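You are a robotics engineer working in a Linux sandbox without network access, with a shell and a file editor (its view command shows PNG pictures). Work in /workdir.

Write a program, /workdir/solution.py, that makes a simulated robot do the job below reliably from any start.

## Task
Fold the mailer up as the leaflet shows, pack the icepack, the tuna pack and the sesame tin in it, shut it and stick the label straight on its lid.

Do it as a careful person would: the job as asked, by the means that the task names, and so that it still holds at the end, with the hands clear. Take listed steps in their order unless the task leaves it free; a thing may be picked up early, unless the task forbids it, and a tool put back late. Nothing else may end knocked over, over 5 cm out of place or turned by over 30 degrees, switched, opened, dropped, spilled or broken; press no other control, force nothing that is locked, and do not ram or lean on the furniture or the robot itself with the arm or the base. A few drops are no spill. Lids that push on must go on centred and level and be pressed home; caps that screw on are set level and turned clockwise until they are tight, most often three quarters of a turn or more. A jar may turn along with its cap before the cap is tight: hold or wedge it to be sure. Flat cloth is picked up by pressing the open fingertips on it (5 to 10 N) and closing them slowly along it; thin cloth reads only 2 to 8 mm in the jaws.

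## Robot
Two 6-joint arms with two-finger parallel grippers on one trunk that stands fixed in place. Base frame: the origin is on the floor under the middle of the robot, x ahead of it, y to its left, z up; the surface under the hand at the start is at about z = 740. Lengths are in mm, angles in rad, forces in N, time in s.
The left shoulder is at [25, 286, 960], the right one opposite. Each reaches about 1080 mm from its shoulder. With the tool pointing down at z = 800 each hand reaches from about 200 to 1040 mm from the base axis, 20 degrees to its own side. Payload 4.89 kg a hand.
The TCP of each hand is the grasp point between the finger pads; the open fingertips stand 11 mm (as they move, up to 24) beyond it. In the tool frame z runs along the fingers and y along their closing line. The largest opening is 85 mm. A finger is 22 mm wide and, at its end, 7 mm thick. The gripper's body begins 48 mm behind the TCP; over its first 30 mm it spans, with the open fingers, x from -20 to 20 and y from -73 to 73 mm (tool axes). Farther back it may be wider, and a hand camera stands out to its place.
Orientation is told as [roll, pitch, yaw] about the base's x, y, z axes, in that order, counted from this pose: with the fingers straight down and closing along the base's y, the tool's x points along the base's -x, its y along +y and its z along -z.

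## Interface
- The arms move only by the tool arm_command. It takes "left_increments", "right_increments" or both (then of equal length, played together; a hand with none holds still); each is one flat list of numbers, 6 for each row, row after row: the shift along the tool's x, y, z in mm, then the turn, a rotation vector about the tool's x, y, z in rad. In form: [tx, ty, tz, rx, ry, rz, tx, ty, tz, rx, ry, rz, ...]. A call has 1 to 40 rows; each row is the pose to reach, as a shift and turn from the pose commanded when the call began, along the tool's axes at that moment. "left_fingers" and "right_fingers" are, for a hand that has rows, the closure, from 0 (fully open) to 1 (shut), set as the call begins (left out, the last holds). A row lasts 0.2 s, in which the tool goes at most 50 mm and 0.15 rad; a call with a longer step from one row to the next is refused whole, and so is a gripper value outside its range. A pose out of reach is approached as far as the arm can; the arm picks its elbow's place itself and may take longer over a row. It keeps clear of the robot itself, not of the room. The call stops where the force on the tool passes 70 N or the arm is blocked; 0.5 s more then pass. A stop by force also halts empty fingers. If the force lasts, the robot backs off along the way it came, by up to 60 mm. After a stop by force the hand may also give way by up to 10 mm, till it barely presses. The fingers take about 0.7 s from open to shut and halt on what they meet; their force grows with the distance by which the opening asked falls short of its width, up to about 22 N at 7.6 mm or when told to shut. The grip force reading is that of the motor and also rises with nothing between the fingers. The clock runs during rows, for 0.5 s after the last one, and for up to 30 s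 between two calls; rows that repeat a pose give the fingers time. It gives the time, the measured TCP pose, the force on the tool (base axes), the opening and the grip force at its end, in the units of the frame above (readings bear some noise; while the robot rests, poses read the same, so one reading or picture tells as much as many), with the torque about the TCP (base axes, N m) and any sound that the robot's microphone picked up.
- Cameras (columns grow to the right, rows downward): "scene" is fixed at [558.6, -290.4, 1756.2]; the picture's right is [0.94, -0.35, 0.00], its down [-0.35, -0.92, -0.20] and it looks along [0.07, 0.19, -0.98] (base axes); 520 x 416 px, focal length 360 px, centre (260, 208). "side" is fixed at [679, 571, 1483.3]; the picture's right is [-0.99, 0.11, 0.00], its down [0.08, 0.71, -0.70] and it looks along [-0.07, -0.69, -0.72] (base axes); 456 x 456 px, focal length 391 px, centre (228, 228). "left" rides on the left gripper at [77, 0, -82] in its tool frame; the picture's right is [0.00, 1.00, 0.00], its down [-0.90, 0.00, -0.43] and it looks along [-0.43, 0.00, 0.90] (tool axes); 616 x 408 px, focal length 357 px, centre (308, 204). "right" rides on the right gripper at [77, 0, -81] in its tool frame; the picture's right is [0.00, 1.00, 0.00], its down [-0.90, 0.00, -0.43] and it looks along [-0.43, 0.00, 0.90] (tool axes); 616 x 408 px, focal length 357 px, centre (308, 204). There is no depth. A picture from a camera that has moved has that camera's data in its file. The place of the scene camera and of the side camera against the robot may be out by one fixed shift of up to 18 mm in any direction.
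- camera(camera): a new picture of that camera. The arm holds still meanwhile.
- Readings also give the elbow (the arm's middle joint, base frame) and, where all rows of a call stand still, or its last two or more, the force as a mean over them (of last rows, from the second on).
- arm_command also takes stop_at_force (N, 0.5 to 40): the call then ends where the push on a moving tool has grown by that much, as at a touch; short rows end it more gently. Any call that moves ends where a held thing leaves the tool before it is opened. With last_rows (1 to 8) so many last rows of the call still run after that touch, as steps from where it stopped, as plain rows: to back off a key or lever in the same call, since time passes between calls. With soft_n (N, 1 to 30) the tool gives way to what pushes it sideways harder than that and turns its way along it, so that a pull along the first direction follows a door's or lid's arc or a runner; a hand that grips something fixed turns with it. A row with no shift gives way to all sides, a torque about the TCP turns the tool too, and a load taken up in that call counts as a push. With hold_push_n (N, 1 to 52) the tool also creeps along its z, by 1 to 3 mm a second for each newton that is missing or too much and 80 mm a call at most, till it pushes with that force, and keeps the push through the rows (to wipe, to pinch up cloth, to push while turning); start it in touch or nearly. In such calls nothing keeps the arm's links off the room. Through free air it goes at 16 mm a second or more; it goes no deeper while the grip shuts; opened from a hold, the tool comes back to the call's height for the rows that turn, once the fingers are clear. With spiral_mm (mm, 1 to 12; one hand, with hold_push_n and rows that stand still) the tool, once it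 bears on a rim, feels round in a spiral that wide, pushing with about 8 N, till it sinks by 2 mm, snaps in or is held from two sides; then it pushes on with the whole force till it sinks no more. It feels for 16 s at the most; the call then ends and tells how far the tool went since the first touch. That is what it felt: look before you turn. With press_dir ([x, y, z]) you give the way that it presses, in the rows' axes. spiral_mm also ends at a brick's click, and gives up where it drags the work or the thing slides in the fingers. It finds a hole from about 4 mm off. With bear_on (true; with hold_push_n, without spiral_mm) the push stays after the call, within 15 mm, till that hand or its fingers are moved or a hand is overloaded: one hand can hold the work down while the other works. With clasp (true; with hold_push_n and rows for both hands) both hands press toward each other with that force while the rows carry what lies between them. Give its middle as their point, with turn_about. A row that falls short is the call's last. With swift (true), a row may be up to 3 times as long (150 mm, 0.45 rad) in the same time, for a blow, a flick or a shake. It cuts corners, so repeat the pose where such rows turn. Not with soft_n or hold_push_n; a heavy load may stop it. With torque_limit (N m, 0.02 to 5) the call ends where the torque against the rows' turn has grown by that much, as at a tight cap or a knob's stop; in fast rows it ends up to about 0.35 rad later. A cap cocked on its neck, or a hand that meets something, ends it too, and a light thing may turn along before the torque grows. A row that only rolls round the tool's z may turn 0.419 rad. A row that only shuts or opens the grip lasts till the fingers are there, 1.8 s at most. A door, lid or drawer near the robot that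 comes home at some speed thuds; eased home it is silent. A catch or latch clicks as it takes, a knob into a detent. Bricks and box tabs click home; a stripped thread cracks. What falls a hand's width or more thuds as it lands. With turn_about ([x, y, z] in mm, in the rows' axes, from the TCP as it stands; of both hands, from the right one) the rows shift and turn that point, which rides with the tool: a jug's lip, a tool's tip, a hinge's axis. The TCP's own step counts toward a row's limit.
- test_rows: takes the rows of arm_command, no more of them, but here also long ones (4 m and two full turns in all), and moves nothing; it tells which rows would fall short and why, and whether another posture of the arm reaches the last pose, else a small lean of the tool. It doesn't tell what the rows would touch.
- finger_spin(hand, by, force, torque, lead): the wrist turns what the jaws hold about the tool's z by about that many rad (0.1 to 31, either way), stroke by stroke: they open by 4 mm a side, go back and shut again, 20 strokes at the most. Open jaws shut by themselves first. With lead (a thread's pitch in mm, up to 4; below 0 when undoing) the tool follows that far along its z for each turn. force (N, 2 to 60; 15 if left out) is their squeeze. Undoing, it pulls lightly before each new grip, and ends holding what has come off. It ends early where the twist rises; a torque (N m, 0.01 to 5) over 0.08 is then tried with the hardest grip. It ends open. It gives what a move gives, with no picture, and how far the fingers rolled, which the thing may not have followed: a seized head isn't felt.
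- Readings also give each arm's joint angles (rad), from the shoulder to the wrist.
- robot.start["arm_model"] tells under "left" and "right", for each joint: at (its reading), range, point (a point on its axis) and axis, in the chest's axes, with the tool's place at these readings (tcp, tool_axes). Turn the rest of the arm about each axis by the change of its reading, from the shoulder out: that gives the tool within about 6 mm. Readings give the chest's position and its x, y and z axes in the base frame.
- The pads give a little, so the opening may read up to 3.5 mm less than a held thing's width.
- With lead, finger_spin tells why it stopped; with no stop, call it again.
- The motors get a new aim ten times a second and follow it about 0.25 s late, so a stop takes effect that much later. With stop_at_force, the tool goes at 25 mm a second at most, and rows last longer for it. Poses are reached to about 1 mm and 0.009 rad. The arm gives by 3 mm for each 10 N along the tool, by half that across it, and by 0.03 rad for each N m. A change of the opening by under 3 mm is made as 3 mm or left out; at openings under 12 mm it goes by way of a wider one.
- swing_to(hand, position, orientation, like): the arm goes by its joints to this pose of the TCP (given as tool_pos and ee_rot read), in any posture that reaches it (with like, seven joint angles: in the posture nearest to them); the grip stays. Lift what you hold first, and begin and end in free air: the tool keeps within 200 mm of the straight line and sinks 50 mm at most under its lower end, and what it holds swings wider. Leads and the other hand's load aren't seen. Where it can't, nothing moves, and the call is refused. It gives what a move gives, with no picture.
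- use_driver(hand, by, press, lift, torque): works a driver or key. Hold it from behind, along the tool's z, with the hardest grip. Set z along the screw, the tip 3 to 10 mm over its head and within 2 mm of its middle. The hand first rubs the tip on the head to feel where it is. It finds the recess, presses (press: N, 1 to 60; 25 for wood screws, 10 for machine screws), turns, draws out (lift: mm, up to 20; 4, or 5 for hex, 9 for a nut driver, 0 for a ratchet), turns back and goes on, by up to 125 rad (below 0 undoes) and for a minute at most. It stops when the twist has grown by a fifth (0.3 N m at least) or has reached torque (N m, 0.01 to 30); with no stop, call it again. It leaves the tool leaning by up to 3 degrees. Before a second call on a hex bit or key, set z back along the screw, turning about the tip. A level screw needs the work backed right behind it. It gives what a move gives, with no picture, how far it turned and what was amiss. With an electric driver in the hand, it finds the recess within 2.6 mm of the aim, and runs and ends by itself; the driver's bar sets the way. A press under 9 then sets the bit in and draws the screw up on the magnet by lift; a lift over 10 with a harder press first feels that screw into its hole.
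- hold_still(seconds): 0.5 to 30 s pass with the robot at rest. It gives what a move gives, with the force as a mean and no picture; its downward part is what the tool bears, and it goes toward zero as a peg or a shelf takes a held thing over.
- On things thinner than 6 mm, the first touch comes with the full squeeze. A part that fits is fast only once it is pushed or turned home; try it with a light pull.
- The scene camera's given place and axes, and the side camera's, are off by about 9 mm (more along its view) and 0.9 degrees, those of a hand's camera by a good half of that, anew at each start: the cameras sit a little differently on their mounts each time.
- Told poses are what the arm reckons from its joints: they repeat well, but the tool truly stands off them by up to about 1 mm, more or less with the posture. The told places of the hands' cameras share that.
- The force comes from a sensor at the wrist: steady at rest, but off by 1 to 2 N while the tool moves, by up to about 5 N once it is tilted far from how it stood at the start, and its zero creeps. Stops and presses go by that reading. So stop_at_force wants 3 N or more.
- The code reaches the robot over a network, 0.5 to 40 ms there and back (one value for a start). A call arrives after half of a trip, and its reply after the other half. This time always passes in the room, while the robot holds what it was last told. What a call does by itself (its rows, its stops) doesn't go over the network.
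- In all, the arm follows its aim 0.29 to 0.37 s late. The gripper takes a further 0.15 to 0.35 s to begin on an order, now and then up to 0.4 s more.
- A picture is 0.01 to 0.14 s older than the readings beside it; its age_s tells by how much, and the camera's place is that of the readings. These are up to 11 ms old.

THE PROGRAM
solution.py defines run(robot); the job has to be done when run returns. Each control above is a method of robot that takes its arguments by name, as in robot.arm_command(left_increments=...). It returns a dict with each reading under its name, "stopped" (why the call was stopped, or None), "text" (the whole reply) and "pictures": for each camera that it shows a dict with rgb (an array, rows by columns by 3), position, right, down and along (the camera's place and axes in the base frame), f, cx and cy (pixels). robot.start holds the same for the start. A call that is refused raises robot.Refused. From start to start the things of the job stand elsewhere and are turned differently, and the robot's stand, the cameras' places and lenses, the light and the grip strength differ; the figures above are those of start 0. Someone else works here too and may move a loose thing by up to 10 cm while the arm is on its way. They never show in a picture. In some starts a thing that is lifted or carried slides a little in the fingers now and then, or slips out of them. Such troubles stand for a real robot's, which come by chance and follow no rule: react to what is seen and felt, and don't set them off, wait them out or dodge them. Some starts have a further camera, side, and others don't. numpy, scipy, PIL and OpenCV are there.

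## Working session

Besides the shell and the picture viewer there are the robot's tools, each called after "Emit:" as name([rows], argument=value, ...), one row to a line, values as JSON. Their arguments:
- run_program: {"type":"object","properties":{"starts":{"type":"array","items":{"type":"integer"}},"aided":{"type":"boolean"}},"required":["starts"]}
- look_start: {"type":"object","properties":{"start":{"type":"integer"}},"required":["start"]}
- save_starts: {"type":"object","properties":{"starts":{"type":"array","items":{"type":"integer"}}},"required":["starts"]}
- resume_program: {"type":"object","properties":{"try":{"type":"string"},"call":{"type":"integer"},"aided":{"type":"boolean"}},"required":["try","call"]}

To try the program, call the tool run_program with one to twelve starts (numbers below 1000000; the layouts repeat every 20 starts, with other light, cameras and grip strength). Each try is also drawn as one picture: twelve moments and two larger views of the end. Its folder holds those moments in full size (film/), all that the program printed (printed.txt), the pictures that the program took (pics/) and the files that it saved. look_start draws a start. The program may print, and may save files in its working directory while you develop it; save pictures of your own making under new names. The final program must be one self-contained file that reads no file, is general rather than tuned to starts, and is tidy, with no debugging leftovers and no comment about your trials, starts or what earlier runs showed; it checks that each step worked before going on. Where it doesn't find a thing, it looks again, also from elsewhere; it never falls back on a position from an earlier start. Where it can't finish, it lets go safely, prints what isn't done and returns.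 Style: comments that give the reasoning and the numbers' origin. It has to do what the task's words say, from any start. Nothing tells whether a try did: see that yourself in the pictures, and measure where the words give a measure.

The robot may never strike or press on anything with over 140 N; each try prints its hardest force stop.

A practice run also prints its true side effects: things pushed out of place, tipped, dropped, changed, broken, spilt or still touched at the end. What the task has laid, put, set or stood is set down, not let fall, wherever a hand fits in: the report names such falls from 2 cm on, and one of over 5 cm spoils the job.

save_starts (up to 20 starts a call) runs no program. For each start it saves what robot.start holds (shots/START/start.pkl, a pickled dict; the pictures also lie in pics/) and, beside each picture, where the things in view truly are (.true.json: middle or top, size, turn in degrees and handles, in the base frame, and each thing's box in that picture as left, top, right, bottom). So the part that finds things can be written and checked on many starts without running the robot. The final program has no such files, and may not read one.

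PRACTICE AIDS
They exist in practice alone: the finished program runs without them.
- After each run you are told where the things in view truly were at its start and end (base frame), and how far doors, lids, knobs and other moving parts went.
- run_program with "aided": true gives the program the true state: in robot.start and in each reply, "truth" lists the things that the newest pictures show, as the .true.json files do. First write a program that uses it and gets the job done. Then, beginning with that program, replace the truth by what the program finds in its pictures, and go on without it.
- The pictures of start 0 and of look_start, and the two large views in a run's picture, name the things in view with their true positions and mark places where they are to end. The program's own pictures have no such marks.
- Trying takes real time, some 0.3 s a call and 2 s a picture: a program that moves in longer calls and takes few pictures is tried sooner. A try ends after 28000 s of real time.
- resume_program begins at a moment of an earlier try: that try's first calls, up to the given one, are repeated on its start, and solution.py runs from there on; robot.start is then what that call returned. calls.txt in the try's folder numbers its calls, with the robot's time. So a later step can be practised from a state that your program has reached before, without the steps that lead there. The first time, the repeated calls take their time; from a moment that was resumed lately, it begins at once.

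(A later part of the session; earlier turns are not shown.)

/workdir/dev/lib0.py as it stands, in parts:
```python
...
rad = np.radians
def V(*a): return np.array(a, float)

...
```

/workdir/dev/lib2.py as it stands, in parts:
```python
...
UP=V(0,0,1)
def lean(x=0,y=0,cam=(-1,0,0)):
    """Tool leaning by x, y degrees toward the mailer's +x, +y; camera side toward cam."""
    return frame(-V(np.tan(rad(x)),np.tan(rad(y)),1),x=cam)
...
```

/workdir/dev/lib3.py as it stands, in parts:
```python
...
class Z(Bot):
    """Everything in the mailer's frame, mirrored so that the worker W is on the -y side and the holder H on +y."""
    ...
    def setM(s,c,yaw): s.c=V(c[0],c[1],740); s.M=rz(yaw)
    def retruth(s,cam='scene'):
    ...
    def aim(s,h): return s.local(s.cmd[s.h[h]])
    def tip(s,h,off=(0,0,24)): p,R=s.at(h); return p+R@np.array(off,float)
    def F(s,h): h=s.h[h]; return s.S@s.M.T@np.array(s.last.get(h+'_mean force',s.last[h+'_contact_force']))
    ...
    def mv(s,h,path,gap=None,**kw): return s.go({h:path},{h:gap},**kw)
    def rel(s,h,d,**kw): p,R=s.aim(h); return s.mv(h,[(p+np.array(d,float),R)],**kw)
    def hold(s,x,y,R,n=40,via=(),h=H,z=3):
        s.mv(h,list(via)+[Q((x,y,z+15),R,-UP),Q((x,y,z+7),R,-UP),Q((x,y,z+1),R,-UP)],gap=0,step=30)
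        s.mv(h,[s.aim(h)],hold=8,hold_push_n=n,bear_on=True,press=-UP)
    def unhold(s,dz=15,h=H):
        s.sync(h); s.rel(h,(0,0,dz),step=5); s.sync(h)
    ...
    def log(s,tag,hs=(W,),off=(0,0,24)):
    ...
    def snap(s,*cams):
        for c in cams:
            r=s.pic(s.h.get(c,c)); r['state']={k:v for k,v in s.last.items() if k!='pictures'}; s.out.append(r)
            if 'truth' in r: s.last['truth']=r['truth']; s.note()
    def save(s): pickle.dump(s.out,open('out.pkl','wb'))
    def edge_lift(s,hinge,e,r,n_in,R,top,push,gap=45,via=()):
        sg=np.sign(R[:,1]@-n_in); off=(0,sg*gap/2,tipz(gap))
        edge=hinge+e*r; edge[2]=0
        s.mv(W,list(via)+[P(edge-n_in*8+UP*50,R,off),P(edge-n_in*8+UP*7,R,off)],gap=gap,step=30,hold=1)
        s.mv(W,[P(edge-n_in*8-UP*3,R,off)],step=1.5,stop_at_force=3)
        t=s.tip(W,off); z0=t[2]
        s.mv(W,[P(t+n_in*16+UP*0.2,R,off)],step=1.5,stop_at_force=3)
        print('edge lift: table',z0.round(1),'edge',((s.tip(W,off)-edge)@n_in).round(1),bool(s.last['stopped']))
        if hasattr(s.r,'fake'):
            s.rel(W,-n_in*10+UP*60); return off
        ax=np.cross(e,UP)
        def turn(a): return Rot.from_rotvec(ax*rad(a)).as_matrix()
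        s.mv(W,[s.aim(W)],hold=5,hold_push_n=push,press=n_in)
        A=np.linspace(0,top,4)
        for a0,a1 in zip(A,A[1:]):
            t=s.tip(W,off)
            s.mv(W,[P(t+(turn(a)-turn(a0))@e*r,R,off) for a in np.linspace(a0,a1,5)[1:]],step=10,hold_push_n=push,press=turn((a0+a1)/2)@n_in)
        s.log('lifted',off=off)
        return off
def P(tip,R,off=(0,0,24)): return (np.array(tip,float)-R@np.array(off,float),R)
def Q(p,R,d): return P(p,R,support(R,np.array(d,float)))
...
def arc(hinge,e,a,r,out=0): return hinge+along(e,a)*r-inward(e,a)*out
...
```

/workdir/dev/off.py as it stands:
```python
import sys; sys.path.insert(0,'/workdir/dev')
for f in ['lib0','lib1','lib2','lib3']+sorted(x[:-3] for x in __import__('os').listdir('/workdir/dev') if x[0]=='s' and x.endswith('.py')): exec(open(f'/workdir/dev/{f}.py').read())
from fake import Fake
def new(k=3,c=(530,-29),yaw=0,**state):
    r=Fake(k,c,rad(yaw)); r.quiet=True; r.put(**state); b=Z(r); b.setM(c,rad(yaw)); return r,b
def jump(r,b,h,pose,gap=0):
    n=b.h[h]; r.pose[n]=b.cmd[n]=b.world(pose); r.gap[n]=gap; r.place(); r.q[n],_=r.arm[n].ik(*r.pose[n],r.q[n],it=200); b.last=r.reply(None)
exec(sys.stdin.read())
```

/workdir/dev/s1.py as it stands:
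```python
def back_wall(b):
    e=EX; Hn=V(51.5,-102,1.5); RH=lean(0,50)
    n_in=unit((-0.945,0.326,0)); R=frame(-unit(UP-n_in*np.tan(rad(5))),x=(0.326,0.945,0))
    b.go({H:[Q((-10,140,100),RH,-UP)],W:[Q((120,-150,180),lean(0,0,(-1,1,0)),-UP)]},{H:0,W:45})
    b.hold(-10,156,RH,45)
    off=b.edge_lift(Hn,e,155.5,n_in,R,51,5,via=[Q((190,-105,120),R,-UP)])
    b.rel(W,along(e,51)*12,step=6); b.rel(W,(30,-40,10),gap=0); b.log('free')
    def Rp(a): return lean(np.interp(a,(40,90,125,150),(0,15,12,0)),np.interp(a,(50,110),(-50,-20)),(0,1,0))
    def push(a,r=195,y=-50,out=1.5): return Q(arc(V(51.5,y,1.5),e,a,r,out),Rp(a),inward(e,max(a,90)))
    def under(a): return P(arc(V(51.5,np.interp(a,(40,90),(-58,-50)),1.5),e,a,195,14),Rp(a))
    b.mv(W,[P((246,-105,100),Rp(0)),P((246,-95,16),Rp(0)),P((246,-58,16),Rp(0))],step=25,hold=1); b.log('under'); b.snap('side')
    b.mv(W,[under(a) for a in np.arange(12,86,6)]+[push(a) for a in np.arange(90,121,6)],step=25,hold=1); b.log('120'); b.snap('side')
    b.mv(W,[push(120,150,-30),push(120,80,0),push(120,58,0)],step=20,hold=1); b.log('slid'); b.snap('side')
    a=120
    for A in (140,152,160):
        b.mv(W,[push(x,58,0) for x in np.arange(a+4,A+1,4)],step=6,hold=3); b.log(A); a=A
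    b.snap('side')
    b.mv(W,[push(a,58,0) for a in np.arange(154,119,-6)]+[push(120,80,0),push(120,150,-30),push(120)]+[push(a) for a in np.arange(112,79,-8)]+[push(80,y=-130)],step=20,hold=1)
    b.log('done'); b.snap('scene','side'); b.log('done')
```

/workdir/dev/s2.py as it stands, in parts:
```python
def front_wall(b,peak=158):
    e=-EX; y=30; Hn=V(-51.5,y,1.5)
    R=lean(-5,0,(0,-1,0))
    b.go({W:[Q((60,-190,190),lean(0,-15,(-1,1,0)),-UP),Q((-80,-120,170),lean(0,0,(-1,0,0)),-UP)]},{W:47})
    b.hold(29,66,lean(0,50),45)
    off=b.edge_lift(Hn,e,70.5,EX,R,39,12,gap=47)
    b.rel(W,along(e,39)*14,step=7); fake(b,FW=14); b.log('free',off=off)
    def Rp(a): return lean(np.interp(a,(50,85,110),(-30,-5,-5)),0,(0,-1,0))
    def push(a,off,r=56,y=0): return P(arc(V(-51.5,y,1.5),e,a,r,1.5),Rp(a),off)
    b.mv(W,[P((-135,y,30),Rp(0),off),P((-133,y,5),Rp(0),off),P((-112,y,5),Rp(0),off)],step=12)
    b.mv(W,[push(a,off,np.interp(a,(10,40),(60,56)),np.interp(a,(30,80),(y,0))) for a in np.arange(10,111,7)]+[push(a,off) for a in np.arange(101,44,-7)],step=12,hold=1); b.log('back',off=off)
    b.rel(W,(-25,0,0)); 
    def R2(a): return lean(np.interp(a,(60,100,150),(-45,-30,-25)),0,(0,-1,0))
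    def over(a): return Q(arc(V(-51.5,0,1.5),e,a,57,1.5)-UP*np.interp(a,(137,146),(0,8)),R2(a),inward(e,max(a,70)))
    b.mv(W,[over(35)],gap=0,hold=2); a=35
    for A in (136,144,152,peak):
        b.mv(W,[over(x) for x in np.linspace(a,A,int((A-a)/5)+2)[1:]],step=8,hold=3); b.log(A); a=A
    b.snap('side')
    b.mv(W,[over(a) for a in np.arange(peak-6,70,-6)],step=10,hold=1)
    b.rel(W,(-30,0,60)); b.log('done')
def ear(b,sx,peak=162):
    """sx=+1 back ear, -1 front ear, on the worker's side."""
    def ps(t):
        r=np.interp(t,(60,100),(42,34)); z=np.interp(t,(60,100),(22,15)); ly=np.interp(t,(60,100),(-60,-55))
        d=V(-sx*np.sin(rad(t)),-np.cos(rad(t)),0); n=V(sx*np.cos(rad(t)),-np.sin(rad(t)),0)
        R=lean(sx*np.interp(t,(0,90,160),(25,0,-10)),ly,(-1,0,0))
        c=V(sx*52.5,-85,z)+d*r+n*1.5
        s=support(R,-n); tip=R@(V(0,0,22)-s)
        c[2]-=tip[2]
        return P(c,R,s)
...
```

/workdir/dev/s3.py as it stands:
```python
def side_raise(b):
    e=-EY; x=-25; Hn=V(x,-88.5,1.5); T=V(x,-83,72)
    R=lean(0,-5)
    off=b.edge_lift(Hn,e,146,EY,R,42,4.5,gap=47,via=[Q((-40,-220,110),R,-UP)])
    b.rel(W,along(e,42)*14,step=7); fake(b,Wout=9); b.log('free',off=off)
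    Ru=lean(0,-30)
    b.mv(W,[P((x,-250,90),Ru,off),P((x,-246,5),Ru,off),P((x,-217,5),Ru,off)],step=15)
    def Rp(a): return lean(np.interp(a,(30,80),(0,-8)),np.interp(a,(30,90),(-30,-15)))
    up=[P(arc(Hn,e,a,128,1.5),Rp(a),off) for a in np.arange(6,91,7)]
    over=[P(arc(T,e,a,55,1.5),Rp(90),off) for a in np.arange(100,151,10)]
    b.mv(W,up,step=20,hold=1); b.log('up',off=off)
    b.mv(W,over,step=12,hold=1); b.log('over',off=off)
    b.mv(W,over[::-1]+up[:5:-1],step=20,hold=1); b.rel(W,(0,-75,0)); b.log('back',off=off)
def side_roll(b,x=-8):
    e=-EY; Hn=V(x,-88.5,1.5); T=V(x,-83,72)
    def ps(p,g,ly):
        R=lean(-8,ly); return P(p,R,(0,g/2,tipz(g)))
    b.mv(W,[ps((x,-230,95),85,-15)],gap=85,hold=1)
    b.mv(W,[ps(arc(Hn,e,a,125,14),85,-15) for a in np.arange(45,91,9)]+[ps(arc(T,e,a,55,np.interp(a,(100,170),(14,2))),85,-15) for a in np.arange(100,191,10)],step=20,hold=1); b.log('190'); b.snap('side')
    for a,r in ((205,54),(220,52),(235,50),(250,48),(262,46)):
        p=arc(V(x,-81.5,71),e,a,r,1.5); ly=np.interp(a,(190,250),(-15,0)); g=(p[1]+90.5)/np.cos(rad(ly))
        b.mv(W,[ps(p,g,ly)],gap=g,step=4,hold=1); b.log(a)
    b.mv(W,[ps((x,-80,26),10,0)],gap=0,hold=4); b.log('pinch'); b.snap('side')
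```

View /workdir/tmp/f.png

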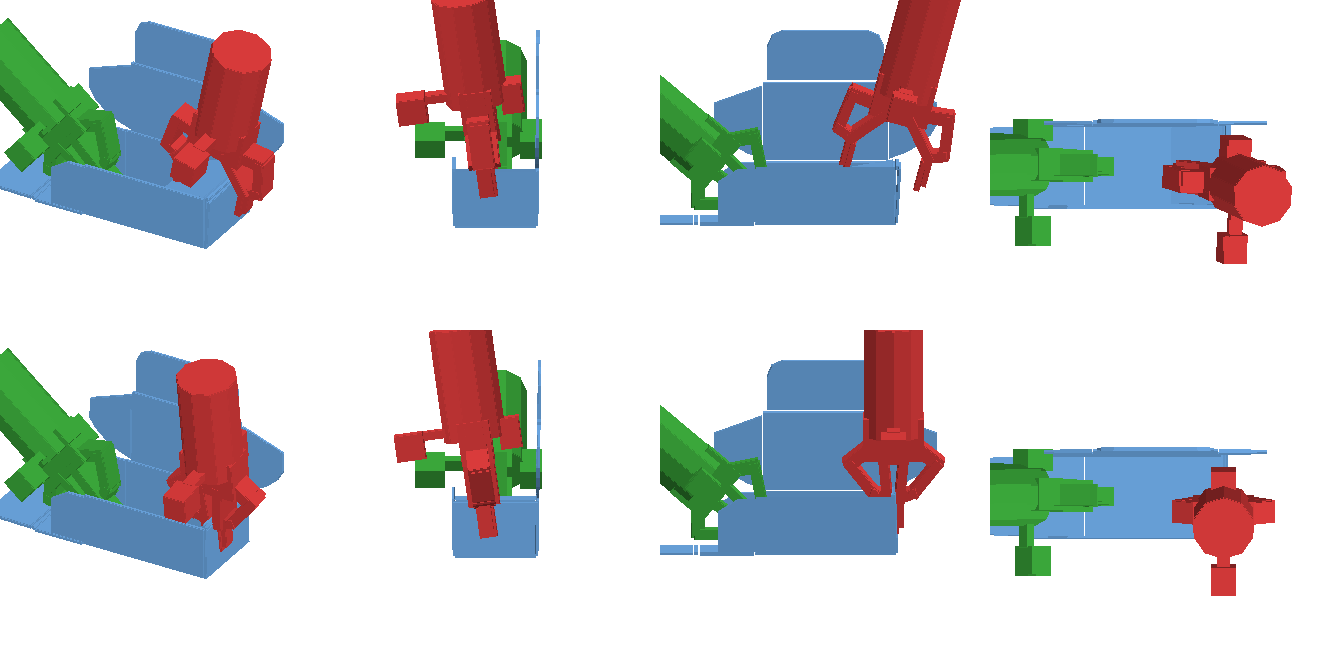

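```bash
cd /workdir; python3 - <<'E'
s=open('dev/s2.py').read()
s=s.replace("b.hold(29,66,lean(0,50),45)","b.unhold(); b.hold(0,66,lean(0,50),45)")
s=s.replace("""for a in np.arange(101,44,-7)],step=12,hold=1); b.log('back',off=off)
    b.rel(W,(-25,0,0)); 
""","""for a in np.arange(101,51,-7)]+[push(52,off,100)],step=12,hold=1); b.log('back',off=off)
    b.unhold(); b.hold(10,156,lean(0,50),45)
""")
s=s.replace("V(-51.5,0,1.5),e,a,57,1.5)-UP","V(-51.5,20,1.5),e,a,57,1.5)-UP").replace("b.mv(W,[over(35)],gap=0,hold=2); a=35","p,R=over(35); b.mv(W,[(p+V(-40,0,40),R),(p+V(-25,0,0),R),(p,R)],gap=0,hold=1); a=35")
open('dev/s2.py','w').write(s)
s=open('dev/s3.py').read()
s=s.replace("b.mv(W,over[::-1]+up[:5:-1],step=20,hold=1); b.rel(W,(0,-75,0))","b.mv(W,over[::-1]+up[:8:-1]+[P(arc(Hn,e,62,175),Rp(62),off)],step=20,hold=1); b.rel(W,(0,-100,0))")
s=s.replace("((205,54),(220,52),(235,50),(250,48),(262,46))","((205,54),(220,50),(235,44),(250,39),(262,36))").replace("ps((x,-80,26),10,0)","ps((x,-80,36),10,0)")
open('dev/s3.py','w').write(s)
s=open('dev/s1.py').read()
s=s.replace("""    for A in (140,152,160):
        b.mv(W,[push(x,58,0) for x in np.arange(a+4,A+1,4)],step=6,hold=3); b.log(A); a=A""","""    def over(a): p,R=push(a,58,20); return p-UP*np.interp(a,(137,146),(0,8)),R
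    for A in (136,144,152,160):
        b.mv(W,[over(x) for x in np.arange(a+4,A+1,4)],step=6,hold=3); b.log(A); a=A""").replace("[push(a,58,0) for a in np.arange(154,119,-6)]","[over(a) for a in np.arange(154,119,-6)]").replace("push(120,80,0),push(120,58,0)]","push(120,80,10),push(120,58,20)]").replace("; b.snap('side')","")
open('dev/s1.py','w').write(s)
E
cat > dev/e8.py <<'E'
def run(robot):
    b = Z(robot); b.retruth(None)
    back_wall(b); b.retruth()
    front_wall(b); b.retruth()
    b.unhold(); b.hold(0,68,lean(0,50),30)
    b.mv(W,[Q((-100,-200,170),lean(0,-30),-UP),Q((0,-220,150),lean(0,-50),-UP)],gap=0)
    ear(b,1); ear(b,-1); b.retruth()
    side_raise(b); side_roll(b)
    b.mv(W,[b.aim(W)],gap=30,hold=3); b.log('open'); b.rel(W,(0,0,80)); b.snap(W,'scene','side'); b.log('end')
    b.save()
E
dev/mk e8; python3 dev/off.py <<'E'
r,b=new(BW=82); jump(r,b,H,Q((0,156,30),lean(0,50),-UP)); jump(r,b,W,Q((100,-220,190),lean(0,-30,(0,1,0)),-UP))
front_wall(b)
r,b=new(BW=89,FW=89,Rbe=88,Rfe=88)
jump(r,b,H,Q((0,68,3),lean(0,50),-UP)); jump(r,b,W,Q((-40,-220,150),lean(0,-50),-UP))
side_raise(b)
E
```

```text
   call 7 r.pad>table:1.5
edge lift: table -0.9 edge -6.5 True
[free] t=15 |W [-149.4 30. 67.9] F[0. 0. 0.] g47.0 |M[0. 0. 1.] -90 t0 BW=81
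   call 11 r.pad>FW:1.4
[back] t=23 |W [-114.2 0. 79.4] F[0. 0. 0.] g47.0 |M[0. 0. 1.] -90 t0 FW=57 BW=81
[136] t=35 |W [-17.4 20. 39.3] F[0. 0. 0.] g0.0 |M[0. 0. 1.] -90 t0 FW=136 BW=81 Lfe=-4 Rfe=-4
[144] t=36 |W [-11.8 20. 27.4] F[0. 0. 0.] g0.0 |M[0. 0. 1.] -90 t0 FW=150 BW=81 Lfe=-14 Rfe=-14
[152] t=37 |W [-4.6 20. 20.5] F[0. 0. 0.] g0.0 |M[0. 0. 1.] -90 t0 FW=161 BW=81 Lfe=-21 Rfe=-21
[158] t=39 |W [3.4 20. 17.7] F[0. 0. 0.] g0.0 |M[0. 0. 1.] -90 t0 FW=167 BW=81 Lfe=-24 Rfe=-24
   call 20 r.pad>FW:1.8
[done] t=43 |W [-104.5 20. 102.7] F[0. 0. 0.] g0.0 |M[0. 0. 1.] -90 t0 FW=93 BW=81 Lfe=-5 Rfe=-5
   call 3 r.pad>table:1.5
edge lift: table -0.9 edge -6.5 True
[free] t=6 |W [-25. -261.4 68.5] F[0. 0. 0.] g47.0 |M[0. 0. 1.] -90 t0 FW=89 BW=89 Rfe=88 Rbe=88
[up] t=12 |W [-25. -90. 129.5] F[0. 0. 0.] g47.0 |M[0. 0. 1.] -90 t0 FW=89 BW=89 Rfe=89 Rbe=89 Rout=84 Rtop=8 Rin=7
[over] t=14 |W [-25. -36.1 100.8] F[0. 0. 0.] g47.0 |M[0. 0. 1.] -90 t0 FW=89 BW=89 Rfe=90 Rbe=90 Rout=90 Rtop=50 Rin=14
   call 9 r.pad>Rin:1.7
[back] t=18 |W [-25. -270.7 156. ] F[0. 0. 0.] g47.0 |M[0. 0. 1.] -90 t0 FW=89 BW=89 Rfe=88 Rbe=88 Rout=45 Rtop=21
```

Emit:
run_program(starts=[3], aided=true)

```text
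start 3: the program crashed; ended at 63 s after 31 calls; force stops 0; side effects: kit box is still touched; picture: runs/019_start3/film.png
truly, at the start (base frame, mm): mailer middle [530.0, -29.0, 741.0], turned -93.0 degrees; icepack middle [795.0, 201.0, 752.0], turned -140.0 degrees; mailer inside top [534.0, -29.0, 743.0], turned -93.0 degrees; tuna pack middle [689.0, 328.0, 752.0], turned -140.0 degrees; sesame tin middle [742.0, 265.0, 752.0], turned -140.0 degrees; label middle [595.0, -463.0, 815.0], turned -75.0 degrees; mailer right back ear middle [609.0, -141.0, 741.0], turned to 0.0 degrees (shut 90.0, open 0.0); mailer right inner wall middle [520.0, -228.0, 741.0], turned to -0.0 degrees (shut 90.0, open 0.0); mailer right wall top middle [521.0, -191.0, 741.0], turned to -0.0 degrees (shut 90.0, open 0.0); mailer right lid wing middle [695.0, -141.0, 741.0], turned to 0.0 degrees (shut 90.0, open 0.0); mailer right outer wall middle [523.0, -153.0, 741.0], turned to -0.0 degrees (shut 90.0, open 0.0); goods tray middle [742.0, 265.0, 744.0], turned -140.0 degrees; label feeder middle [653.0, -447.0, 777.0], turned -75.0 degrees; mailer back wall middle [616.0, -34.0, 741.0], turned to -0.0 degrees (shut 90.0, open 0.0); mailer right front ear middle [439.0, -132.0, 741.0], turned to -0.0 degrees (shut 90.0, open 0.0); mailer lid middle [701.0, -38.0, 741.0], turned to -0.0 degrees (shut 90.0, open 0.0)
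truly, at the end (base frame, mm): mailer middle [530.0, -30.0, 741.0], turned -93.0 degrees; icepack middle [795.0, 201.0, 752.0], turned -140.0 degrees; mailer inside top [534.0, -30.0, 743.0], turned -93.0 degrees; tuna pack middle [689.0, 328.0, 752.0], turned -140.0 degrees; sesame tin middle [742.0, 265.0, 752.0], turned -140.0 degrees; label middle [595.0, -463.0, 815.0], turned -75.0 degrees; mailer left outer wall middle [537.0, 94.0, 742.0], turned to 0.1 degrees (shut 90.0, open 0.0); mailer left wall top middle [539.0, 132.0, 742.0], turned to 1.1 degrees (shut 90.0, open 0.0); mailer left front ear middle [451.0, 83.0, 742.0], turned to 0.0 degrees (shut 90.0, open 0.0); mailer left back ear middle [621.0, 73.0, 742.0], turned to 0.0 degrees (shut 90.0, open 0.0); mailer front wall middle [444.0, -25.0, 742.0], turned to 0.0 degrees (shut 90.0, open 0.0); mailer back wall middle [617.0, -34.0, 742.0], turned to 0.0 degrees (shut 90.0, open 0.0); mailer left inner wall middle [541.0, 169.0, 742.0], turned to -0.0 degrees (shut 90.0, open 0.0); mailer right front ear middle [439.0, -133.0, 742.0], turned to 0.0 degrees (shut 90.0, open 0.0); mailer left lid wing middle [706.0, 64.0, 742.0], turned to 0.0 degrees (shut 90.0, open 0.0); mailer lid middle [701.0, -39.0, 742.0], turned to -0.0 degrees (shut 90.0, open 0.0)
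truly, parts that move: mailer right back ear turns from 90 (shut) to 0 (open) degrees: 0 at the start, 0 to 0 on the way, 0 at the end; mailer right inner wall turns from 90 (shut) to 0 (open) degrees: -0 at the start, -0 to -0 on the way, -0 at the end; mailer right wall top turns from 90 (shut) to 0 (open) degrees: -0 at the start, -0 to -0 on the way, -0 at the end; mailer right lid wing turns from 90 (shut) to 0 (open) degrees: 0 at the start, 0 to 0 on the way, -0 at the end; mailer right outer wall turns from 90 (shut) to 0 (open) degrees: -0 at the start, -0 to -0 on the way, 0 at the end; mailer back wall turns from 90 (shut) to 0 (open) degrees: -0 at the start, -0 to -0 on the way, 0 at the end; mailer right front ear turns from 90 (shut) to 0 (open) degrees: -0 at the start, -0 to -0 on the way, 0 at the end; mailer lid turns from 90 (shut) to 0 (open) degrees: -0 at the start, -0 to -0 on the way, -0 at the end
pose [530. -29.] -3.0
edge lift: table 0.9 edge 0.3 True
[free] t=18 |W [232.9 -138. 80.1] F[-0.2 0.1 -0.1] g0.0 |M[0. 0. 2.] -93 t0 
[under] t=22 |W [245.3 -58. 15.9] F[0.4 0.1 0.6] g0.0 |M[0. 0. 2.] -93 t0 
[120] t=27 |W [-34.8 -42. 169.5] F[-0.1 0.8 0.3] g0.0 |M[0. 0. 2.] -93 t0 
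[slid] t=30 |W [33.2 28.5 50.8] F[-0.2 0.4 0.5] g0.0 |M[0. 0. 2.] -93 t0 
[136] t=32 |W [18.2 28. 46.3] F[-0.2 0.8 0.6] g0.0 |M[0. 0. 2.] -93 t0 
[144] t=34 |W [12.2 28.2 34.5] F[-0.2 0.9 1. ] g0.0 |M[0. 0. 2.] -93 t0 
[152] t=36 |W [7.1 28.1 26.5] F[-0.1 0.7 0.5] g0.0 |M[0. 0. 2.] -93 t0 
[160] t=37 |W [3.8 28.4 19.4] F[-0.1 0.8 1. ] g0.0 |M[0. 0. 2.] -93 t0 
[done] t=44 |W [99.7 -122.4 189.4] F[-0.3 1.5 0.6] g0.0 |M[0. 0. 2.] -93 t0 
[done] t=44 |W [99.7 -122.4 189.4] F[-0.3 1.5 0.6] g0.0 |M[0. 0. 2.] -93 t0 
pose [530. -29.] -3.0
edge lift: table 0.6 edge -8.6 True
Traceback (most recent call last):
  File "solution.py", line 339, in run
    front_wall(b); b.retruth()
    ~~~~~~~~~~^^^
  File "solution.py", line 283, in front_wall
    b.rel(W,along(e,39)*14,step=7); fake(b,FW=14); b.log('free',off=off)
                                    ~~~~^^^^^^^^^
  File "solution.py", line 256, in fake
    if hasattr(b.r,'fake'): b.r.put(**{({W:'RL',H:'LR'}[k[0]][b.m<0]+k[1:] if k[0] in 'WH' else k):v for k,v in a.items()})
                            ~~~~~~~^^^^^^^^^^^^^^^^^^^^^^^^^^^^^^^^^^^^^^^^^^^^^^^^^^^^^^^^^^^^^^^^^^^^^^^^^^^^^^^^^^^^^^^^
Refused: no such method
```

```bash
cd /workdir; python3 - <<'E'
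s=open('dev/lib3.py').read()
s=s.replace("hasattr(s.r,'fake')","type(s.r).__name__=='Fake'").replace("hasattr(b.r,'fake')","type(b.r).__name__=='Fake'")
s=s.replace("""        s.mv(W,[P(t+n_in*16+UP*0.2,R,off)],step=1.5,stop_at_force=3)
        print('edge lift: table',z0.round(1),'edge',((s.tip(W,off)-edge)@n_in).round(1),bool(s.last['stopped']))
""","""        s.mv(W,[P(t+n_in*8+UP*0.2,R,off)],step=3)
""").replace("""        A=np.linspace(0,top,4)
""","""        print('edge lift: table',z0.round(1),'edge',((s.tip(W,off)-edge)@n_in).round(1),s.F(W).round(1))
        A=np.linspace(0,top,4)
""")
open('dev/lib3.py','w').write(s)
E
dev/mk e8
```

```text
(no output)
```

Emit:
run_program(starts=[3], aided=true)

```text
start 3: the program ran to its end; ended at 192 s after 93 calls; force stops 0; side effects: kit box is still touched; picture: runs/020_start3/film.png
truly, at the start (base frame, mm): mailer middle [530.0, -29.0, 741.0], turned -93.0 degrees; icepack middle [795.0, 201.0, 752.0], turned -140.0 degrees; mailer inside top [534.0, -29.0, 743.0], turned -93.0 degrees; tuna pack middle [689.0, 328.0, 752.0], turned -140.0 degrees; sesame tin middle [742.0, 265.0, 752.0], turned -140.0 degrees; label middle [595.0, -463.0, 815.0], turned -75.0 degrees; mailer right back ear middle [609.0, -141.0, 741.0], turned to 0.0 degrees (shut 90.0, open 0.0); mailer right inner wall middle [520.0, -228.0, 741.0], turned to -0.0 degrees (shut 90.0, open 0.0); mailer right wall top middle [521.0, -191.0, 741.0], turned to -0.0 degrees (shut 90.0, open 0.0); mailer right lid wing middle [695.0, -141.0, 741.0], turned to 0.0 degrees (shut 90.0, open 0.0); mailer right outer wall middle [523.0, -153.0, 741.0], turned to -0.0 degrees (shut 90.0, open 0.0); goods tray middle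 [742.0, 265.0, 744.0], turned -140.0 degrees; label feeder middle [653.0, -447.0, 777.0], turned -75.0 degrees; mailer back wall middle [616.0, -34.0, 741.0], turned to -0.0 degrees (shut 90.0, open 0.0); mailer right front ear middle [439.0, -132.0, 741.0], turned to -0.0 degrees (shut 90.0, open 0.0); mailer lid middle [701.0, -38.0, 741.0], turned to -0.0 degrees (shut 90.0, open 0.0)
truly, at the end (base frame, mm): mailer middle [530.0, -30.0, 741.0], turned -93.0 degrees; icepack middle [795.0, 201.0, 752.0], turned -140.0 degrees; mailer inside top [534.0, -30.0, 743.0], turned -93.0 degrees; tuna pack middle [689.0, 328.0, 752.0], turned -140.0 degrees; sesame tin middle [742.0, 265.0, 752.0], turned -140.0 degrees; label middle [595.0, -463.0, 815.0], turned -75.0 degrees; mailer left outer wall middle [538.0, 94.0, 742.0], turned to 0.1 degrees (shut 90.0, open 0.0); mailer left back ear middle [602.0, 73.0, 773.0], turned to -17.3 degrees (shut 90.0, open 0.0); mailer left wall top middle [540.0, 132.0, 742.0], turned to 1.2 degrees (shut 90.0, open 0.0); mailer right lid wing middle [597.0, -137.0, 859.0], turned to 0.9 degrees (shut 90.0, open 0.0); mailer left front ear middle [452.0, 83.0, 742.0], turned to 1.0 degrees (shut 90.0, open 0.0); mailer back wall middle [589.0, -33.0, 776.0], turned to 78.7 degrees (shut 90.0, open 0.0); mailer right back ear middle [561.0, -119.0, 779.0], turned to 83.3 degrees (shut 90.0, open 0.0); mailer front wall middle [444.0, -24.0, 742.0], turned to 0.0 degrees (shut 90.0, open 0.0); mailer lid middle [604.0, -34.0, 859.0], turned to 1.3 degrees (shut 90.0, open 0.0); mailer left lid wing middle [610.0, 68.0, 859.0], turned to 0.0 degrees (shut 90.0, open 0.0)
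truly, parts that move: mailer right back ear turns from 90 (shut) to 0 (open) degrees: 0 at the start, -36.3 to 157.9 on the way, 83.3 at the end; mailer right inner wall turns from 90 (shut) to 0 (open) degrees: -0 at the start, -0.3 to 6 on the way, 0.1 at the end; mailer right wall top turns from 90 (shut) to 0 (open) degrees: -0 at the start, -0.3 to 6.4 on the way, -0.1 at the end; mailer right lid wing turns from 90 (shut) to 0 (open) degrees: 0 at the start, 0 to 6.5 on the way, 0.9 at the end; mailer right outer wall turns from 90 (shut) to 0 (open) degrees: -0 at the start, -0 to 8.2 on the way, 0 at the end; mailer back wall turns from 90 (shut) to 0 (open) degrees: -0 at the start, -0 to 151.9 on the way, 78.7 at the end; mailer right front ear turns from 90 (shut) to 0 (open) degrees: -0 at the start, -0 to -0 on the way, -0 at the end; mailer lid turns from 90 (shut) to 0 (open) degrees: -0 at the start, -2 to 12.4 on the way, 1.3 at the end
|M[0. -1. 1.] -93 t0 BW=86 Lbe=-17
[136] t=98 |W [-17. 19.9 38.9] F[0.4 -0.1 0.8] g0.0 |M[0. 0. 2.] -93 t0 BW=86 Lbe=-17
[144] t=99 |W [-11.5 19.3 27.2] F[0.2 0.2 1.3] g0.0 |M[0. 0. 2.] -93 t0 BW=86 Lbe=-17
[152] t=101 |W [-4.8 20.3 20.5] F[0.3 0.1 1. ] g0.0 |M[0. 0. 2.] -93 t0 BW=86 Lbe=-17 Rbe=-17
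[158] t=102 |W [3.4 20.1 17.6] F[-0. -0.2 0.7] g0.0 |M[0. 0. 2.] -93 t0 BW=86 Lbe=-17 Rbe=-17
[done] t=108 |W [-104.1 19.9 102.5] F[1.1 -0.7 0.1] g0.0 |M[0. 0. 2.] -93 t0 BW=86 Lbe=-17
pose [530. -29.] -3.0
[90] t=125 |W [16.3 -91.5 15.9] F[0.9 0.2 0. ] g0.0 |M[0. -1. 1.] -93 t0 BW=92 Lbe=-17 Rbe=88
[162] t=128 |W [29.6 -54.9 14.1] F[-1. -0.2 0.9] g0.0 |M[0. -1. 1.] -93 t0 BW=79 Lbe=-17 Rbe=158
[ear] t=132 |W [24.6 -153. 49.4] F[-0.4 1. 0.2] g0.0 |M[0. -1. 1.] -93 t0 BW=79 Lbe=-17 Rbe=83
[90] t=139 |W [-16.9 -90.6 15.8] F[-0.3 0.6 0.3] g0.0 |M[0. -1. 1.] -93 t0 BW=79 Lbe=-17 Rbe=83
[162] t=142 |W [-29.7 -55.2 14.1] F[0.4 1.2 0.1] g0.0 |M[0. -1. 1.] -93 t0 BW=79 Lbe=-17 Rbe=83
[ear] t=146 |W [-25.9 -153.1 49.5] F[0.5 1. 0.9] g0.0 |M[0. -1. 1.] -93 t0 BW=79 Lbe=-17 Rbe=83
pose [530.2 -30.1] -3.6
edge lift: table 1.0 edge 2.1 [-0.1 -2.3  0.5]
[lifted] t=158 |W [-25.5 -187.4 95.4] F[-0.2 -0.5 0.1] g46.7 |M[-0. 0. 1.] -93 t0 BW=79 Lbe=-17
[free] t=160 |W [-25.6 -198.1 104.5] F[0.4 0.3 0.6] g46.7 |M[-0. 0. 1.] -93 t0 BW=79 Lbe=-17
[up] t=166 |W [-25.4 -90.4 129.4] F[0.6 0.5 0.6] g46.7 |M[-0. 0. 1.] -93 t0 BW=79 Lbe=-17
[over] t=169 |W [-24.8 -36.7 100.4] F[0.4 0.4 1.3] g46.7 |M[-0. 0. 1.] -93 t0 BW=79 Lbe=-17 Rbe=83
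[back] t=174 |W [-25.2 -270.3 155.7] F[-0.6 1.2 1.3] g46.7 |M[-0. 0. 1.] -93 t0 BW=79 Lbe=-17 Rbe=83
[190] t=180 |W [-6.4 -65.8 40.7] F[-0.7 0.6 1.1] g84.7 |M[-0. 0. 1.] -93 t0 BW=79 Lbe=-17 Rbe=83
[205] t=182 |W [-6.9 -59.7 38.3] F[0.5 -0.1 1.4] g60.0 |M[-0. 0. 1.] -93 t0 BW=79 Lbe=-17 Rbe=83
[220] t=183 |W [-7.4 -65.8 33.4] F[0.3 0.3 1.3] g48.7 |M[-0. 0. 1.] -93 t0 BW=79 Lbe=-17 Rbe=83
[235] t=184 |W [-7.4 -72. 33.1] F[0.2 0.5 0.5] g36.0 |M[-0. 0. 1.] -93 t0 BW=79 Lbe=-17 Rbe=83
[250] t=186 |W [-7.8 -77.8 34.2] F[0.3 0.3 0.8] g24.1 |M[-0. 0. 1.] -93 t0 BW=79 Lbe=-17 Rbe=83
[262] t=187 |W [-8. -82.2 34.6] F[0.2 0.2 0.6] g15.9 |M[-0. 0. 1.] -93 t0 BW=79 Lbe=-17 Rbe=83
[pinch] t=188 |W [-7.3 -83.9 35.9] F[-0. 0.8 0.6] g0.0 |M[-0. 0. 1.] -93 t0 BW=79 Lbe=-17 Rbe=83
[open] t=190 |W [-8. -84.8 35.7] F[0.2 0.6 0.4] g29.9 |M[-0. 0. 1.] -93 t0 BW=79 Lbe=-17 Rbe=83
[end] t=191 |W [-7.8 -84.3 116.2] F[-0.1 -0.4 0.3] g29.9 |M[-0. 0. 1.] -93 t0 BW=79 Lbe=-17 Rbe=83
```

```bash
cd /workdir; head -22 runs/020_start3/printed.txt | cut -c1-170; cat runs/020_start3/calls.txt | awk '{printf "%s:%s%s ",$1,$2,substr($4,1,1)}'
```

```text
pose [530. -29.] -3.0
edge lift: table 0.9 edge 1.0 [ 3.8 -1.6 -0.1]
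[lifted] t=23 |W [147.6 -101.5 122.2] F[3.6 -2.2 0.8] g46.1 |M[0. 0. 2.] -93 t0 BW=42 LID=12 Rwing=6
[free] t=26 |W [162.7 -133.6 140.1] F[-0.3 0.3 0.2] g0.0 |M[0. 0. 2.] -93 t0 BW=10
[under] t=29 |W [243.6 -56.4 15.1] F[0.3 1. 0.3] g0.0 |M[0. 0. 2.] -93 t0 BW=14
[120] t=34 |W [-36.3 -41.3 168.7] F[1.2 0.8 0.1] g0.0 |M[0. 0. 2.] -93 t0 BW=115 LID=8 Ltop=3
[slid] t=37 |W [32.2 29.4 50. ] F[0.8 0. 2.4] g0.0 |M[0. 0. 2.] -93 t0 BW=120 Ltop=3
[136] t=39 |W [17.4 29.3 45.2] F[3.7 0.8 1.4] g0.0 |M[0. 0. 2.] -93 t0 BW=135 Ltop=3
[144] t=41 |W [12.2 29.2 39.2] F[2.6 -0.1 15.2] g0.0 |M[0. 0. 1.] -93 t0 BW=142 Lbe=-11 Ltop=3 Rbe=-11
[152] t=43 |W [9.4 29.6 34.9] F[7. 0.5 23.1] g0.0 |M[0. 0. 1.] -93 t0 BW=148 Lbe=-23 Ltop=3 Rbe=-23
[160] t=44 |W [7.5 29.5 31.4] F[8.2 0.1 30.9] g0.0 |M[0. 0. 1.] -93 t0 BW=152 Lbe=-36 Ltop=3 Rbe=-36
[done] t=51 |W [98.9 -120.9 188.4] F[-0.4 1.5 0.7] g0.0 |M[0. 0. 2.] -93 t0 BW=86 Lbe=-17 Ltop=2
[done] t=51 |W [98.9 -120.9 188.4] F[-0.4 1.5 0.7] g0.0 |M[0. 0. 2.] -93 t0 BW=86 Lbe=-17 Ltop=2
pose [530. -29.] -3.0
edge lift: table -0.4 edge -7.9 [-12.6   0.8   1.7]
[lifted] t=74 |W [-85.9 30.4 33.8] F[-0.4 0.3 0.6] g46.7 |M[0. -1. 1.] -93 t0 BW=86 Lbe=-17
[free] t=75 |W [-96.7 30.6 42.5] F[0.3 0.4 0.3] g46.7 |M[0. -1. 1.] -93 t0 BW=86 Lbe=-17
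[back] t=84 |W [-114.2 0.3 79.1] F[1.2 0.5 0.5] g46.7 |M[0. -1. 1.] -93 t0 BW=86 Lbe=-17
[136] t=98 |W [-17. 19.9 38.9] F[0.4 -0.1 0.8] g0.0 |M[0. 0. 2.] -93 t0 BW=86 Lbe=-17
[144] t=99 |W [-11.5 19.3 27.2] F[0.2 0.2 1.3] g0.0 |M[0. 0. 2.] -93 t0 BW=86 Lbe=-17
[152] t=101 |W [-4.8 20.3 20.5] F[0.3 0.1 1. ] g0.0 |M[0. 0. 2.] -93 t0 BW=86 Lbe=-17 Rbe=-17
[158] t=102 |W [3.4 20.1 17.6] F[-0. -0.2 0.7] g0.0 |M[0. 0. 2.] -93 t0 BW=86 Lbe=-17 Rbe=-17
1:2.3a 2:4.0a 3:6.5a 4:11.0a 5:12.8a 6:14.1a 7:16.0a 8:18.3a 9:20.5a 10:22.8a 11:23.9a 12:25.6a 13:29.3a 14:33.9a 15:36.8a 16:38.9a 17:41.0a 18:42.6a 19:44.3a 20:44.3c 21:51.2a 22:51.3c 23:51.3c 24:51.4c 25:55.0a 26:56.3a 27:58.2a 28:60.6a 29:64.5a 30:66.7a 31:68.0a 32:69.8a 33:71.3a 34:72.8a 35:74.3a 36:75.3a 37:78.0a 38:84.3a 39:85.6a 40:87.4a 41:89.9a 42:92.0a 43:97.5a 44:99.1a 45:100.8a 46:102.5a 47:102.5c 48:106.4a 49:107.5a 50:107.5c 51:108.8a 52:110.4a 53:112.9a 54:118.1a 55:121.2a 56:124.7a 57:127.6a 58:130.3a 59:132.2a 60:135.4a 61:138.9a 62:141.7a 63:144.4a 64:145.5a 65:145.5c 66:149.0a 67:150.9a 68:152.2a 69:154.1a 70:155.5a 71:157.0a 72:158.5a 73:159.8a 74:163.0a 75:166.5a 76:168.8a 77:172.2a 78:174.4a 79:175.9a 80:180.3a 81:180.4c 82:181.7a 83:182.9a 84:184.2a 85:185.5a 86:186.8a 87:188.4a 88:188.5c 89:190.3a 90:191.4a 91:191.4c 92:191.5c 93:191.5c 
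```

```bash
cd /workdir; python3 - <<'E'
s=open('dev/lib3.py').read()
s=s.replace("""        t=s.tip(W,off); z0=t[2]
""","""        t=s.tip(W,off); z0=t[2]; t[2]=max(z0,0.8)
        if t[2]>z0+0.2: s.mv(W,[P(t+UP*2,R,off)])
""").replace("edge-n_in*8-UP*3","edge-n_in*8-UP*1.5").replace("""        s.mv(W,[s.aim(W)],hold=5,hold_push_n=push,press=n_in)
""","""        for k in range(4):
            s.mv(W,[s.aim(W)],hold=5,hold_push_n=push,press=n_in)
            if -s.F(W)@n_in>push*0.75: break
""").replace("s.log('lifted',off=off)","0").replace("press=turn((a0+a1)/2)@n_in)","press=turn((a0+a1)/2)@n_in); s.log('lift',off=off)")
open('dev/lib3.py','w').write(s)
s=open('dev/s3.py').read()
s=s.replace("EY,R,42,4.5","EY,R,45,6").replace("Hn,e,146,","Hn,e,145,")
open('dev/s3.py','w').write(s)
s=open('dev/e8.py').read()
s=s.replace("b.retruth(None)\n    back_wall(b); b.retruth()","b.setM((530,-29.5),rad(-3.2))")
open('dev/e9.py','w').write(s)
E
dev/mk e9
```

```text
(no output)
```

Emit:
resume_program(try="runs/020_start3", call=21, aided=true)

```text
start 3: the program ran to its end; ended at 193 s after 71 calls; force stops 0; side effects: kit box is still touched; picture: runs/021_start3/film.png
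truly, at the start (base frame, mm): mailer middle [530.0, -29.0, 741.0], turned -93.0 degrees; icepack middle [795.0, 201.0, 752.0], turned -140.0 degrees; mailer inside top [534.0, -29.0, 743.0], turned -93.0 degrees; tuna pack middle [689.0, 328.0, 752.0], turned -140.0 degrees; sesame tin middle [742.0, 265.0, 752.0], turned -140.0 degrees; label middle [595.0, -463.0, 815.0], turned -75.0 degrees; mailer right back ear middle [609.0, -141.0, 741.0], turned to 0.0 degrees (shut 90.0, open 0.0); mailer right inner wall middle [520.0, -228.0, 741.0], turned to -0.0 degrees (shut 90.0, open 0.0); mailer right wall top middle [521.0, -191.0, 741.0], turned to -0.0 degrees (shut 90.0, open 0.0); mailer right lid wing middle [695.0, -141.0, 741.0], turned to 0.0 degrees (shut 90.0, open 0.0); mailer right outer wall middle [523.0, -153.0, 741.0], turned to -0.0 degrees (shut 90.0, open 0.0); goods tray middle [742.0, 265.0, 744.0], turned -140.0 degrees; label feeder middle [653.0, -447.0, 777.0], turned -75.0 degrees; mailer back wall middle [616.0, -34.0, 741.0], turned to -0.0 degrees (shut 90.0, open 0.0); mailer right front ear middle [439.0, -132.0, 741.0], turned to -0.0 degrees (shut 90.0, open 0.0); mailer lid middle [701.0, -38.0, 741.0], turned to -0.0 degrees (shut 90.0, open 0.0)
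truly, at the end (base frame, mm): mailer middle [539.0, -27.0, 741.0], turned -90.0 degrees; icepack middle [795.0, 201.0, 752.0], turned -140.0 degrees; mailer inside top [543.0, -27.0, 743.0], turned -90.0 degrees; tuna pack middle [689.0, 328.0, 752.0], turned -140.0 degrees; sesame tin middle [742.0, 265.0, 752.0], turned -140.0 degrees; label middle [595.0, -463.0, 815.0], turned -75.0 degrees; mailer left outer wall middle [539.0, 97.0, 742.0], turned to 0.1 degrees (shut 90.0, open 0.0); mailer left back ear middle [606.0, 80.0, 772.0], turned to -17.3 degrees (shut 90.0, open 0.0); mailer left front ear middle [476.0, 80.0, 774.0], turned to -18.8 degrees (shut 90.0, open 0.0); mailer left wall top middle [539.0, 135.0, 742.0], turned to 1.0 degrees (shut 90.0, open 0.0); mailer front wall middle [483.0, -26.0, 776.0], turned to 81.8 degrees (shut 90.0, open 0.0); mailer back wall middle [600.0, -27.0, 775.0], turned to 74.6 degrees (shut 90.0, open 0.0); mailer right lid wing middle [621.0, -129.0, 857.0], turned to 0.9 degrees (shut 90.0, open 0.0); mailer right front ear middle [505.0, -115.0, 778.0], turned to 81.0 degrees (shut 90.0, open 0.0); mailer right back ear middle [578.0, -112.0, 780.0], turned to 87.8 degrees (shut 90.0, open 0.0); mailer left inner wall middle [539.0, 173.0, 742.0], turned to -0.0 degrees (shut 90.0, open 0.0)
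truly, parts that move: mailer right back ear turns from 90 (shut) to 0 (open) degrees: 0 at the start, -36.3 to 166.5 on the way, 87.8 at the end; mailer right inner wall turns from 90 (shut) to 0 (open) degrees: -0 at the start, -0 to 8.3 on the way, 7.2 at the end; mailer right wall top turns from 90 (shut) to 0 (open) degrees: -0 at the start, -0.5 to 8.6 on the way, -0.5 at the end; mailer right lid wing turns from 90 (shut) to 0 (open) degrees: 0 at the start, 0 to 6.5 on the way, 0.9 at the end; mailer right outer wall turns from 90 (shut) to 0 (open) degrees: -0 at the start, -0 to 7.2 on the way, 0 at the end; mailer back wall turns from 90 (shut) to 0 (open) degrees: -0 at the start, -0 to 151.9 on the way, 74.6 at the end; mailer right front ear turns from 90 (shut) to 0 (open) degrees: -0 at the start, -40.3 to 153.6 on the way, 81 at the end; mailer lid turns from 90 (shut) to 0 (open) degrees: -0 at the start, -2 to 12.4 on the way, 1 at the end
2] t=128 |W [34.3 -53.6 15.1] F[-1.5 0.2 0.8] g0.0 |M[-2. -1. 1.] -91 t0 FW=86 BW=75 Lfe=-19 Lbe=-17 Rfe=-19 Rbe=166
[ear] t=132 |W [29.2 -152.3 51.2] F[-0.1 1.2 0.2] g0.0 |M[-2. -1. 1.] -91 t0 FW=86 BW=75 Lfe=-19 Lbe=-17 Rbe=88
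[90] t=138 |W [-11.5 -89.9 16.3] F[-1.2 -0.7 1.4] g0.0 |M[-2. -1. 1.] -91 t0 FW=93 Lfe=-19 Lbe=-17 Rfe=90 Rbe=88
[162] t=140 |W [-24.5 -53.9 14.7] F[0.7 0. 1. ] g0.0 |M[-2. -1. 1.] -91 t0 FW=83 BW=75 Lfe=-19 Lbe=-17 Rfe=154 Rbe=88
[ear] t=144 |W [-20.5 -152.1 49.4] F[-0.6 1.3 -0.1] g0.0 |M[-1. -1. 1.] -91 t0 FW=83 BW=75 Lfe=-19 Lbe=-17 Rfe=81
pose [537.7 -30.1] -0.4
edge lift: table 1.2 edge 1.1 [-0.5 -5.8  0.6]
[lift] t=156 |W [-19.3 -225.7 39.2] F[0.4 -2.2 0.4] g47.3 |M[0. 0. 1.] -90 t0 FW=83 BW=75 Lfe=-19 Lbe=-17 Rfe=81 Rout=7 Rtop=9 Rin=8
[lift] t=158 |W [-19.9 -208.8 73.1] F[-0.1 -0. 0.1] g46.7 |M[0. 0. 1.] -90 t0 FW=83 BW=75 Lfe=-19 Lbe=-17 Rfe=81
[lift] t=159 |W [-19.2 -180.7 98.6] F[-0. 0.3 0.2] g46.7 |M[0. 0. 1.] -90 t0 FW=83 BW=75 Lfe=-19 Lbe=-17 Rfe=81
[free] t=160 |W [-19.5 -191.2 108.3] F[0.1 0.4 0.2] g46.7 |M[0. 0. 1.] -90 t0 FW=83 BW=75 Lfe=-19 Lbe=-17 Rfe=81
[up] t=168 |W [-25.4 -90.8 130. ] F[-0. 0.5 0.9] g47.6 |M[1. 5. 1.] -91 t0 FW=83 BW=75 Lfe=-19 Lbe=-17 Rfe=81
[over] t=170 |W [-25.4 -36.7 101.8] F[0.1 0.7 1.3] g47.6 |M[1. 5. 1.] -91 t0 FW=83 BW=75 Lfe=-19 Lbe=-17 Rfe=81
[back] t=175 |W [-26.2 -270.9 156.6] F[-0.1 1.1 0.8] g47.6 |M[1. 5. 1.] -91 t0 FW=83 BW=75 Lfe=-19 Lbe=-17 Rbe=88
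[190] t=181 |W [-6.5 -66.6 41.6] F[-0.2 0.5 1.5] g85.3 |M[1. 5. 1.] -91 t0 FW=83 BW=75 Lfe=-19 Lbe=-17 Rfe=81 Rbe=88
[205] t=182 |W [-7.5 -61.1 39.6] F[0.2 0.5 0.7] g60.3 |M[1. 5. 1.] -91 t0 FW=83 BW=75 Lfe=-19 Lbe=-17 Rfe=81 Rbe=88
[220] t=183 |W [-7.9 -66.4 34.7] F[0.1 0.4 1.5] g49.3 |M[1. 5. 1.] -91 t0 FW=83 BW=75 Lfe=-19 Lbe=-17 Rfe=81 Rbe=88
[235] t=185 |W [-8.6 -73.4 34.1] F[0.3 0.5 0.7] g35.1 |M[1. 5. 1.] -91 t0 FW=83 BW=75 Lfe=-19 Lbe=-17 Rfe=81 Rbe=88
[250] t=186 |W [-8.5 -79. 34.8] F[0.3 0.6 0.4] g23.2 |M[1. 5. 1.] -91 t0 FW=83 BW=75 Lfe=-19 Lbe=-17 Rfe=81 Rbe=88
[262] t=187 |W [-8.8 -82.8 36.2] F[0.3 0.3 0.2] g15.1 |M[1. 5. 1.] -91 t0 FW=83 BW=75 Lfe=-19 Lbe=-17 Rfe=81 Rbe=88
[pinch] t=189 |W [-7.8 -83.2 36.8] F[0.8 5.9 0.6] g3.2 |M[1. 4. 1.] -90 t0 FW=82 BW=75 Lfe=-19 Lbe=-17 Rfe=88 Rbe=88
[open] t=192 |W [-8.5 -82.8 37.3] F[0.2 0.2 0.1] g29.9 |M[1. 3. 1.] -90 t0 FW=82 BW=75 Lfe=-19 Lbe=-17 Rfe=81 Rbe=88
[end] t=193 |W [-8.7 -85.3 116.6] F[0.8 -0.2 0. ] g29.9 |M[1. 3. 1.] -90 t0 FW=82 BW=75 Lfe=-19 Lbe=-17 Rfe=81 Rbe=88
```

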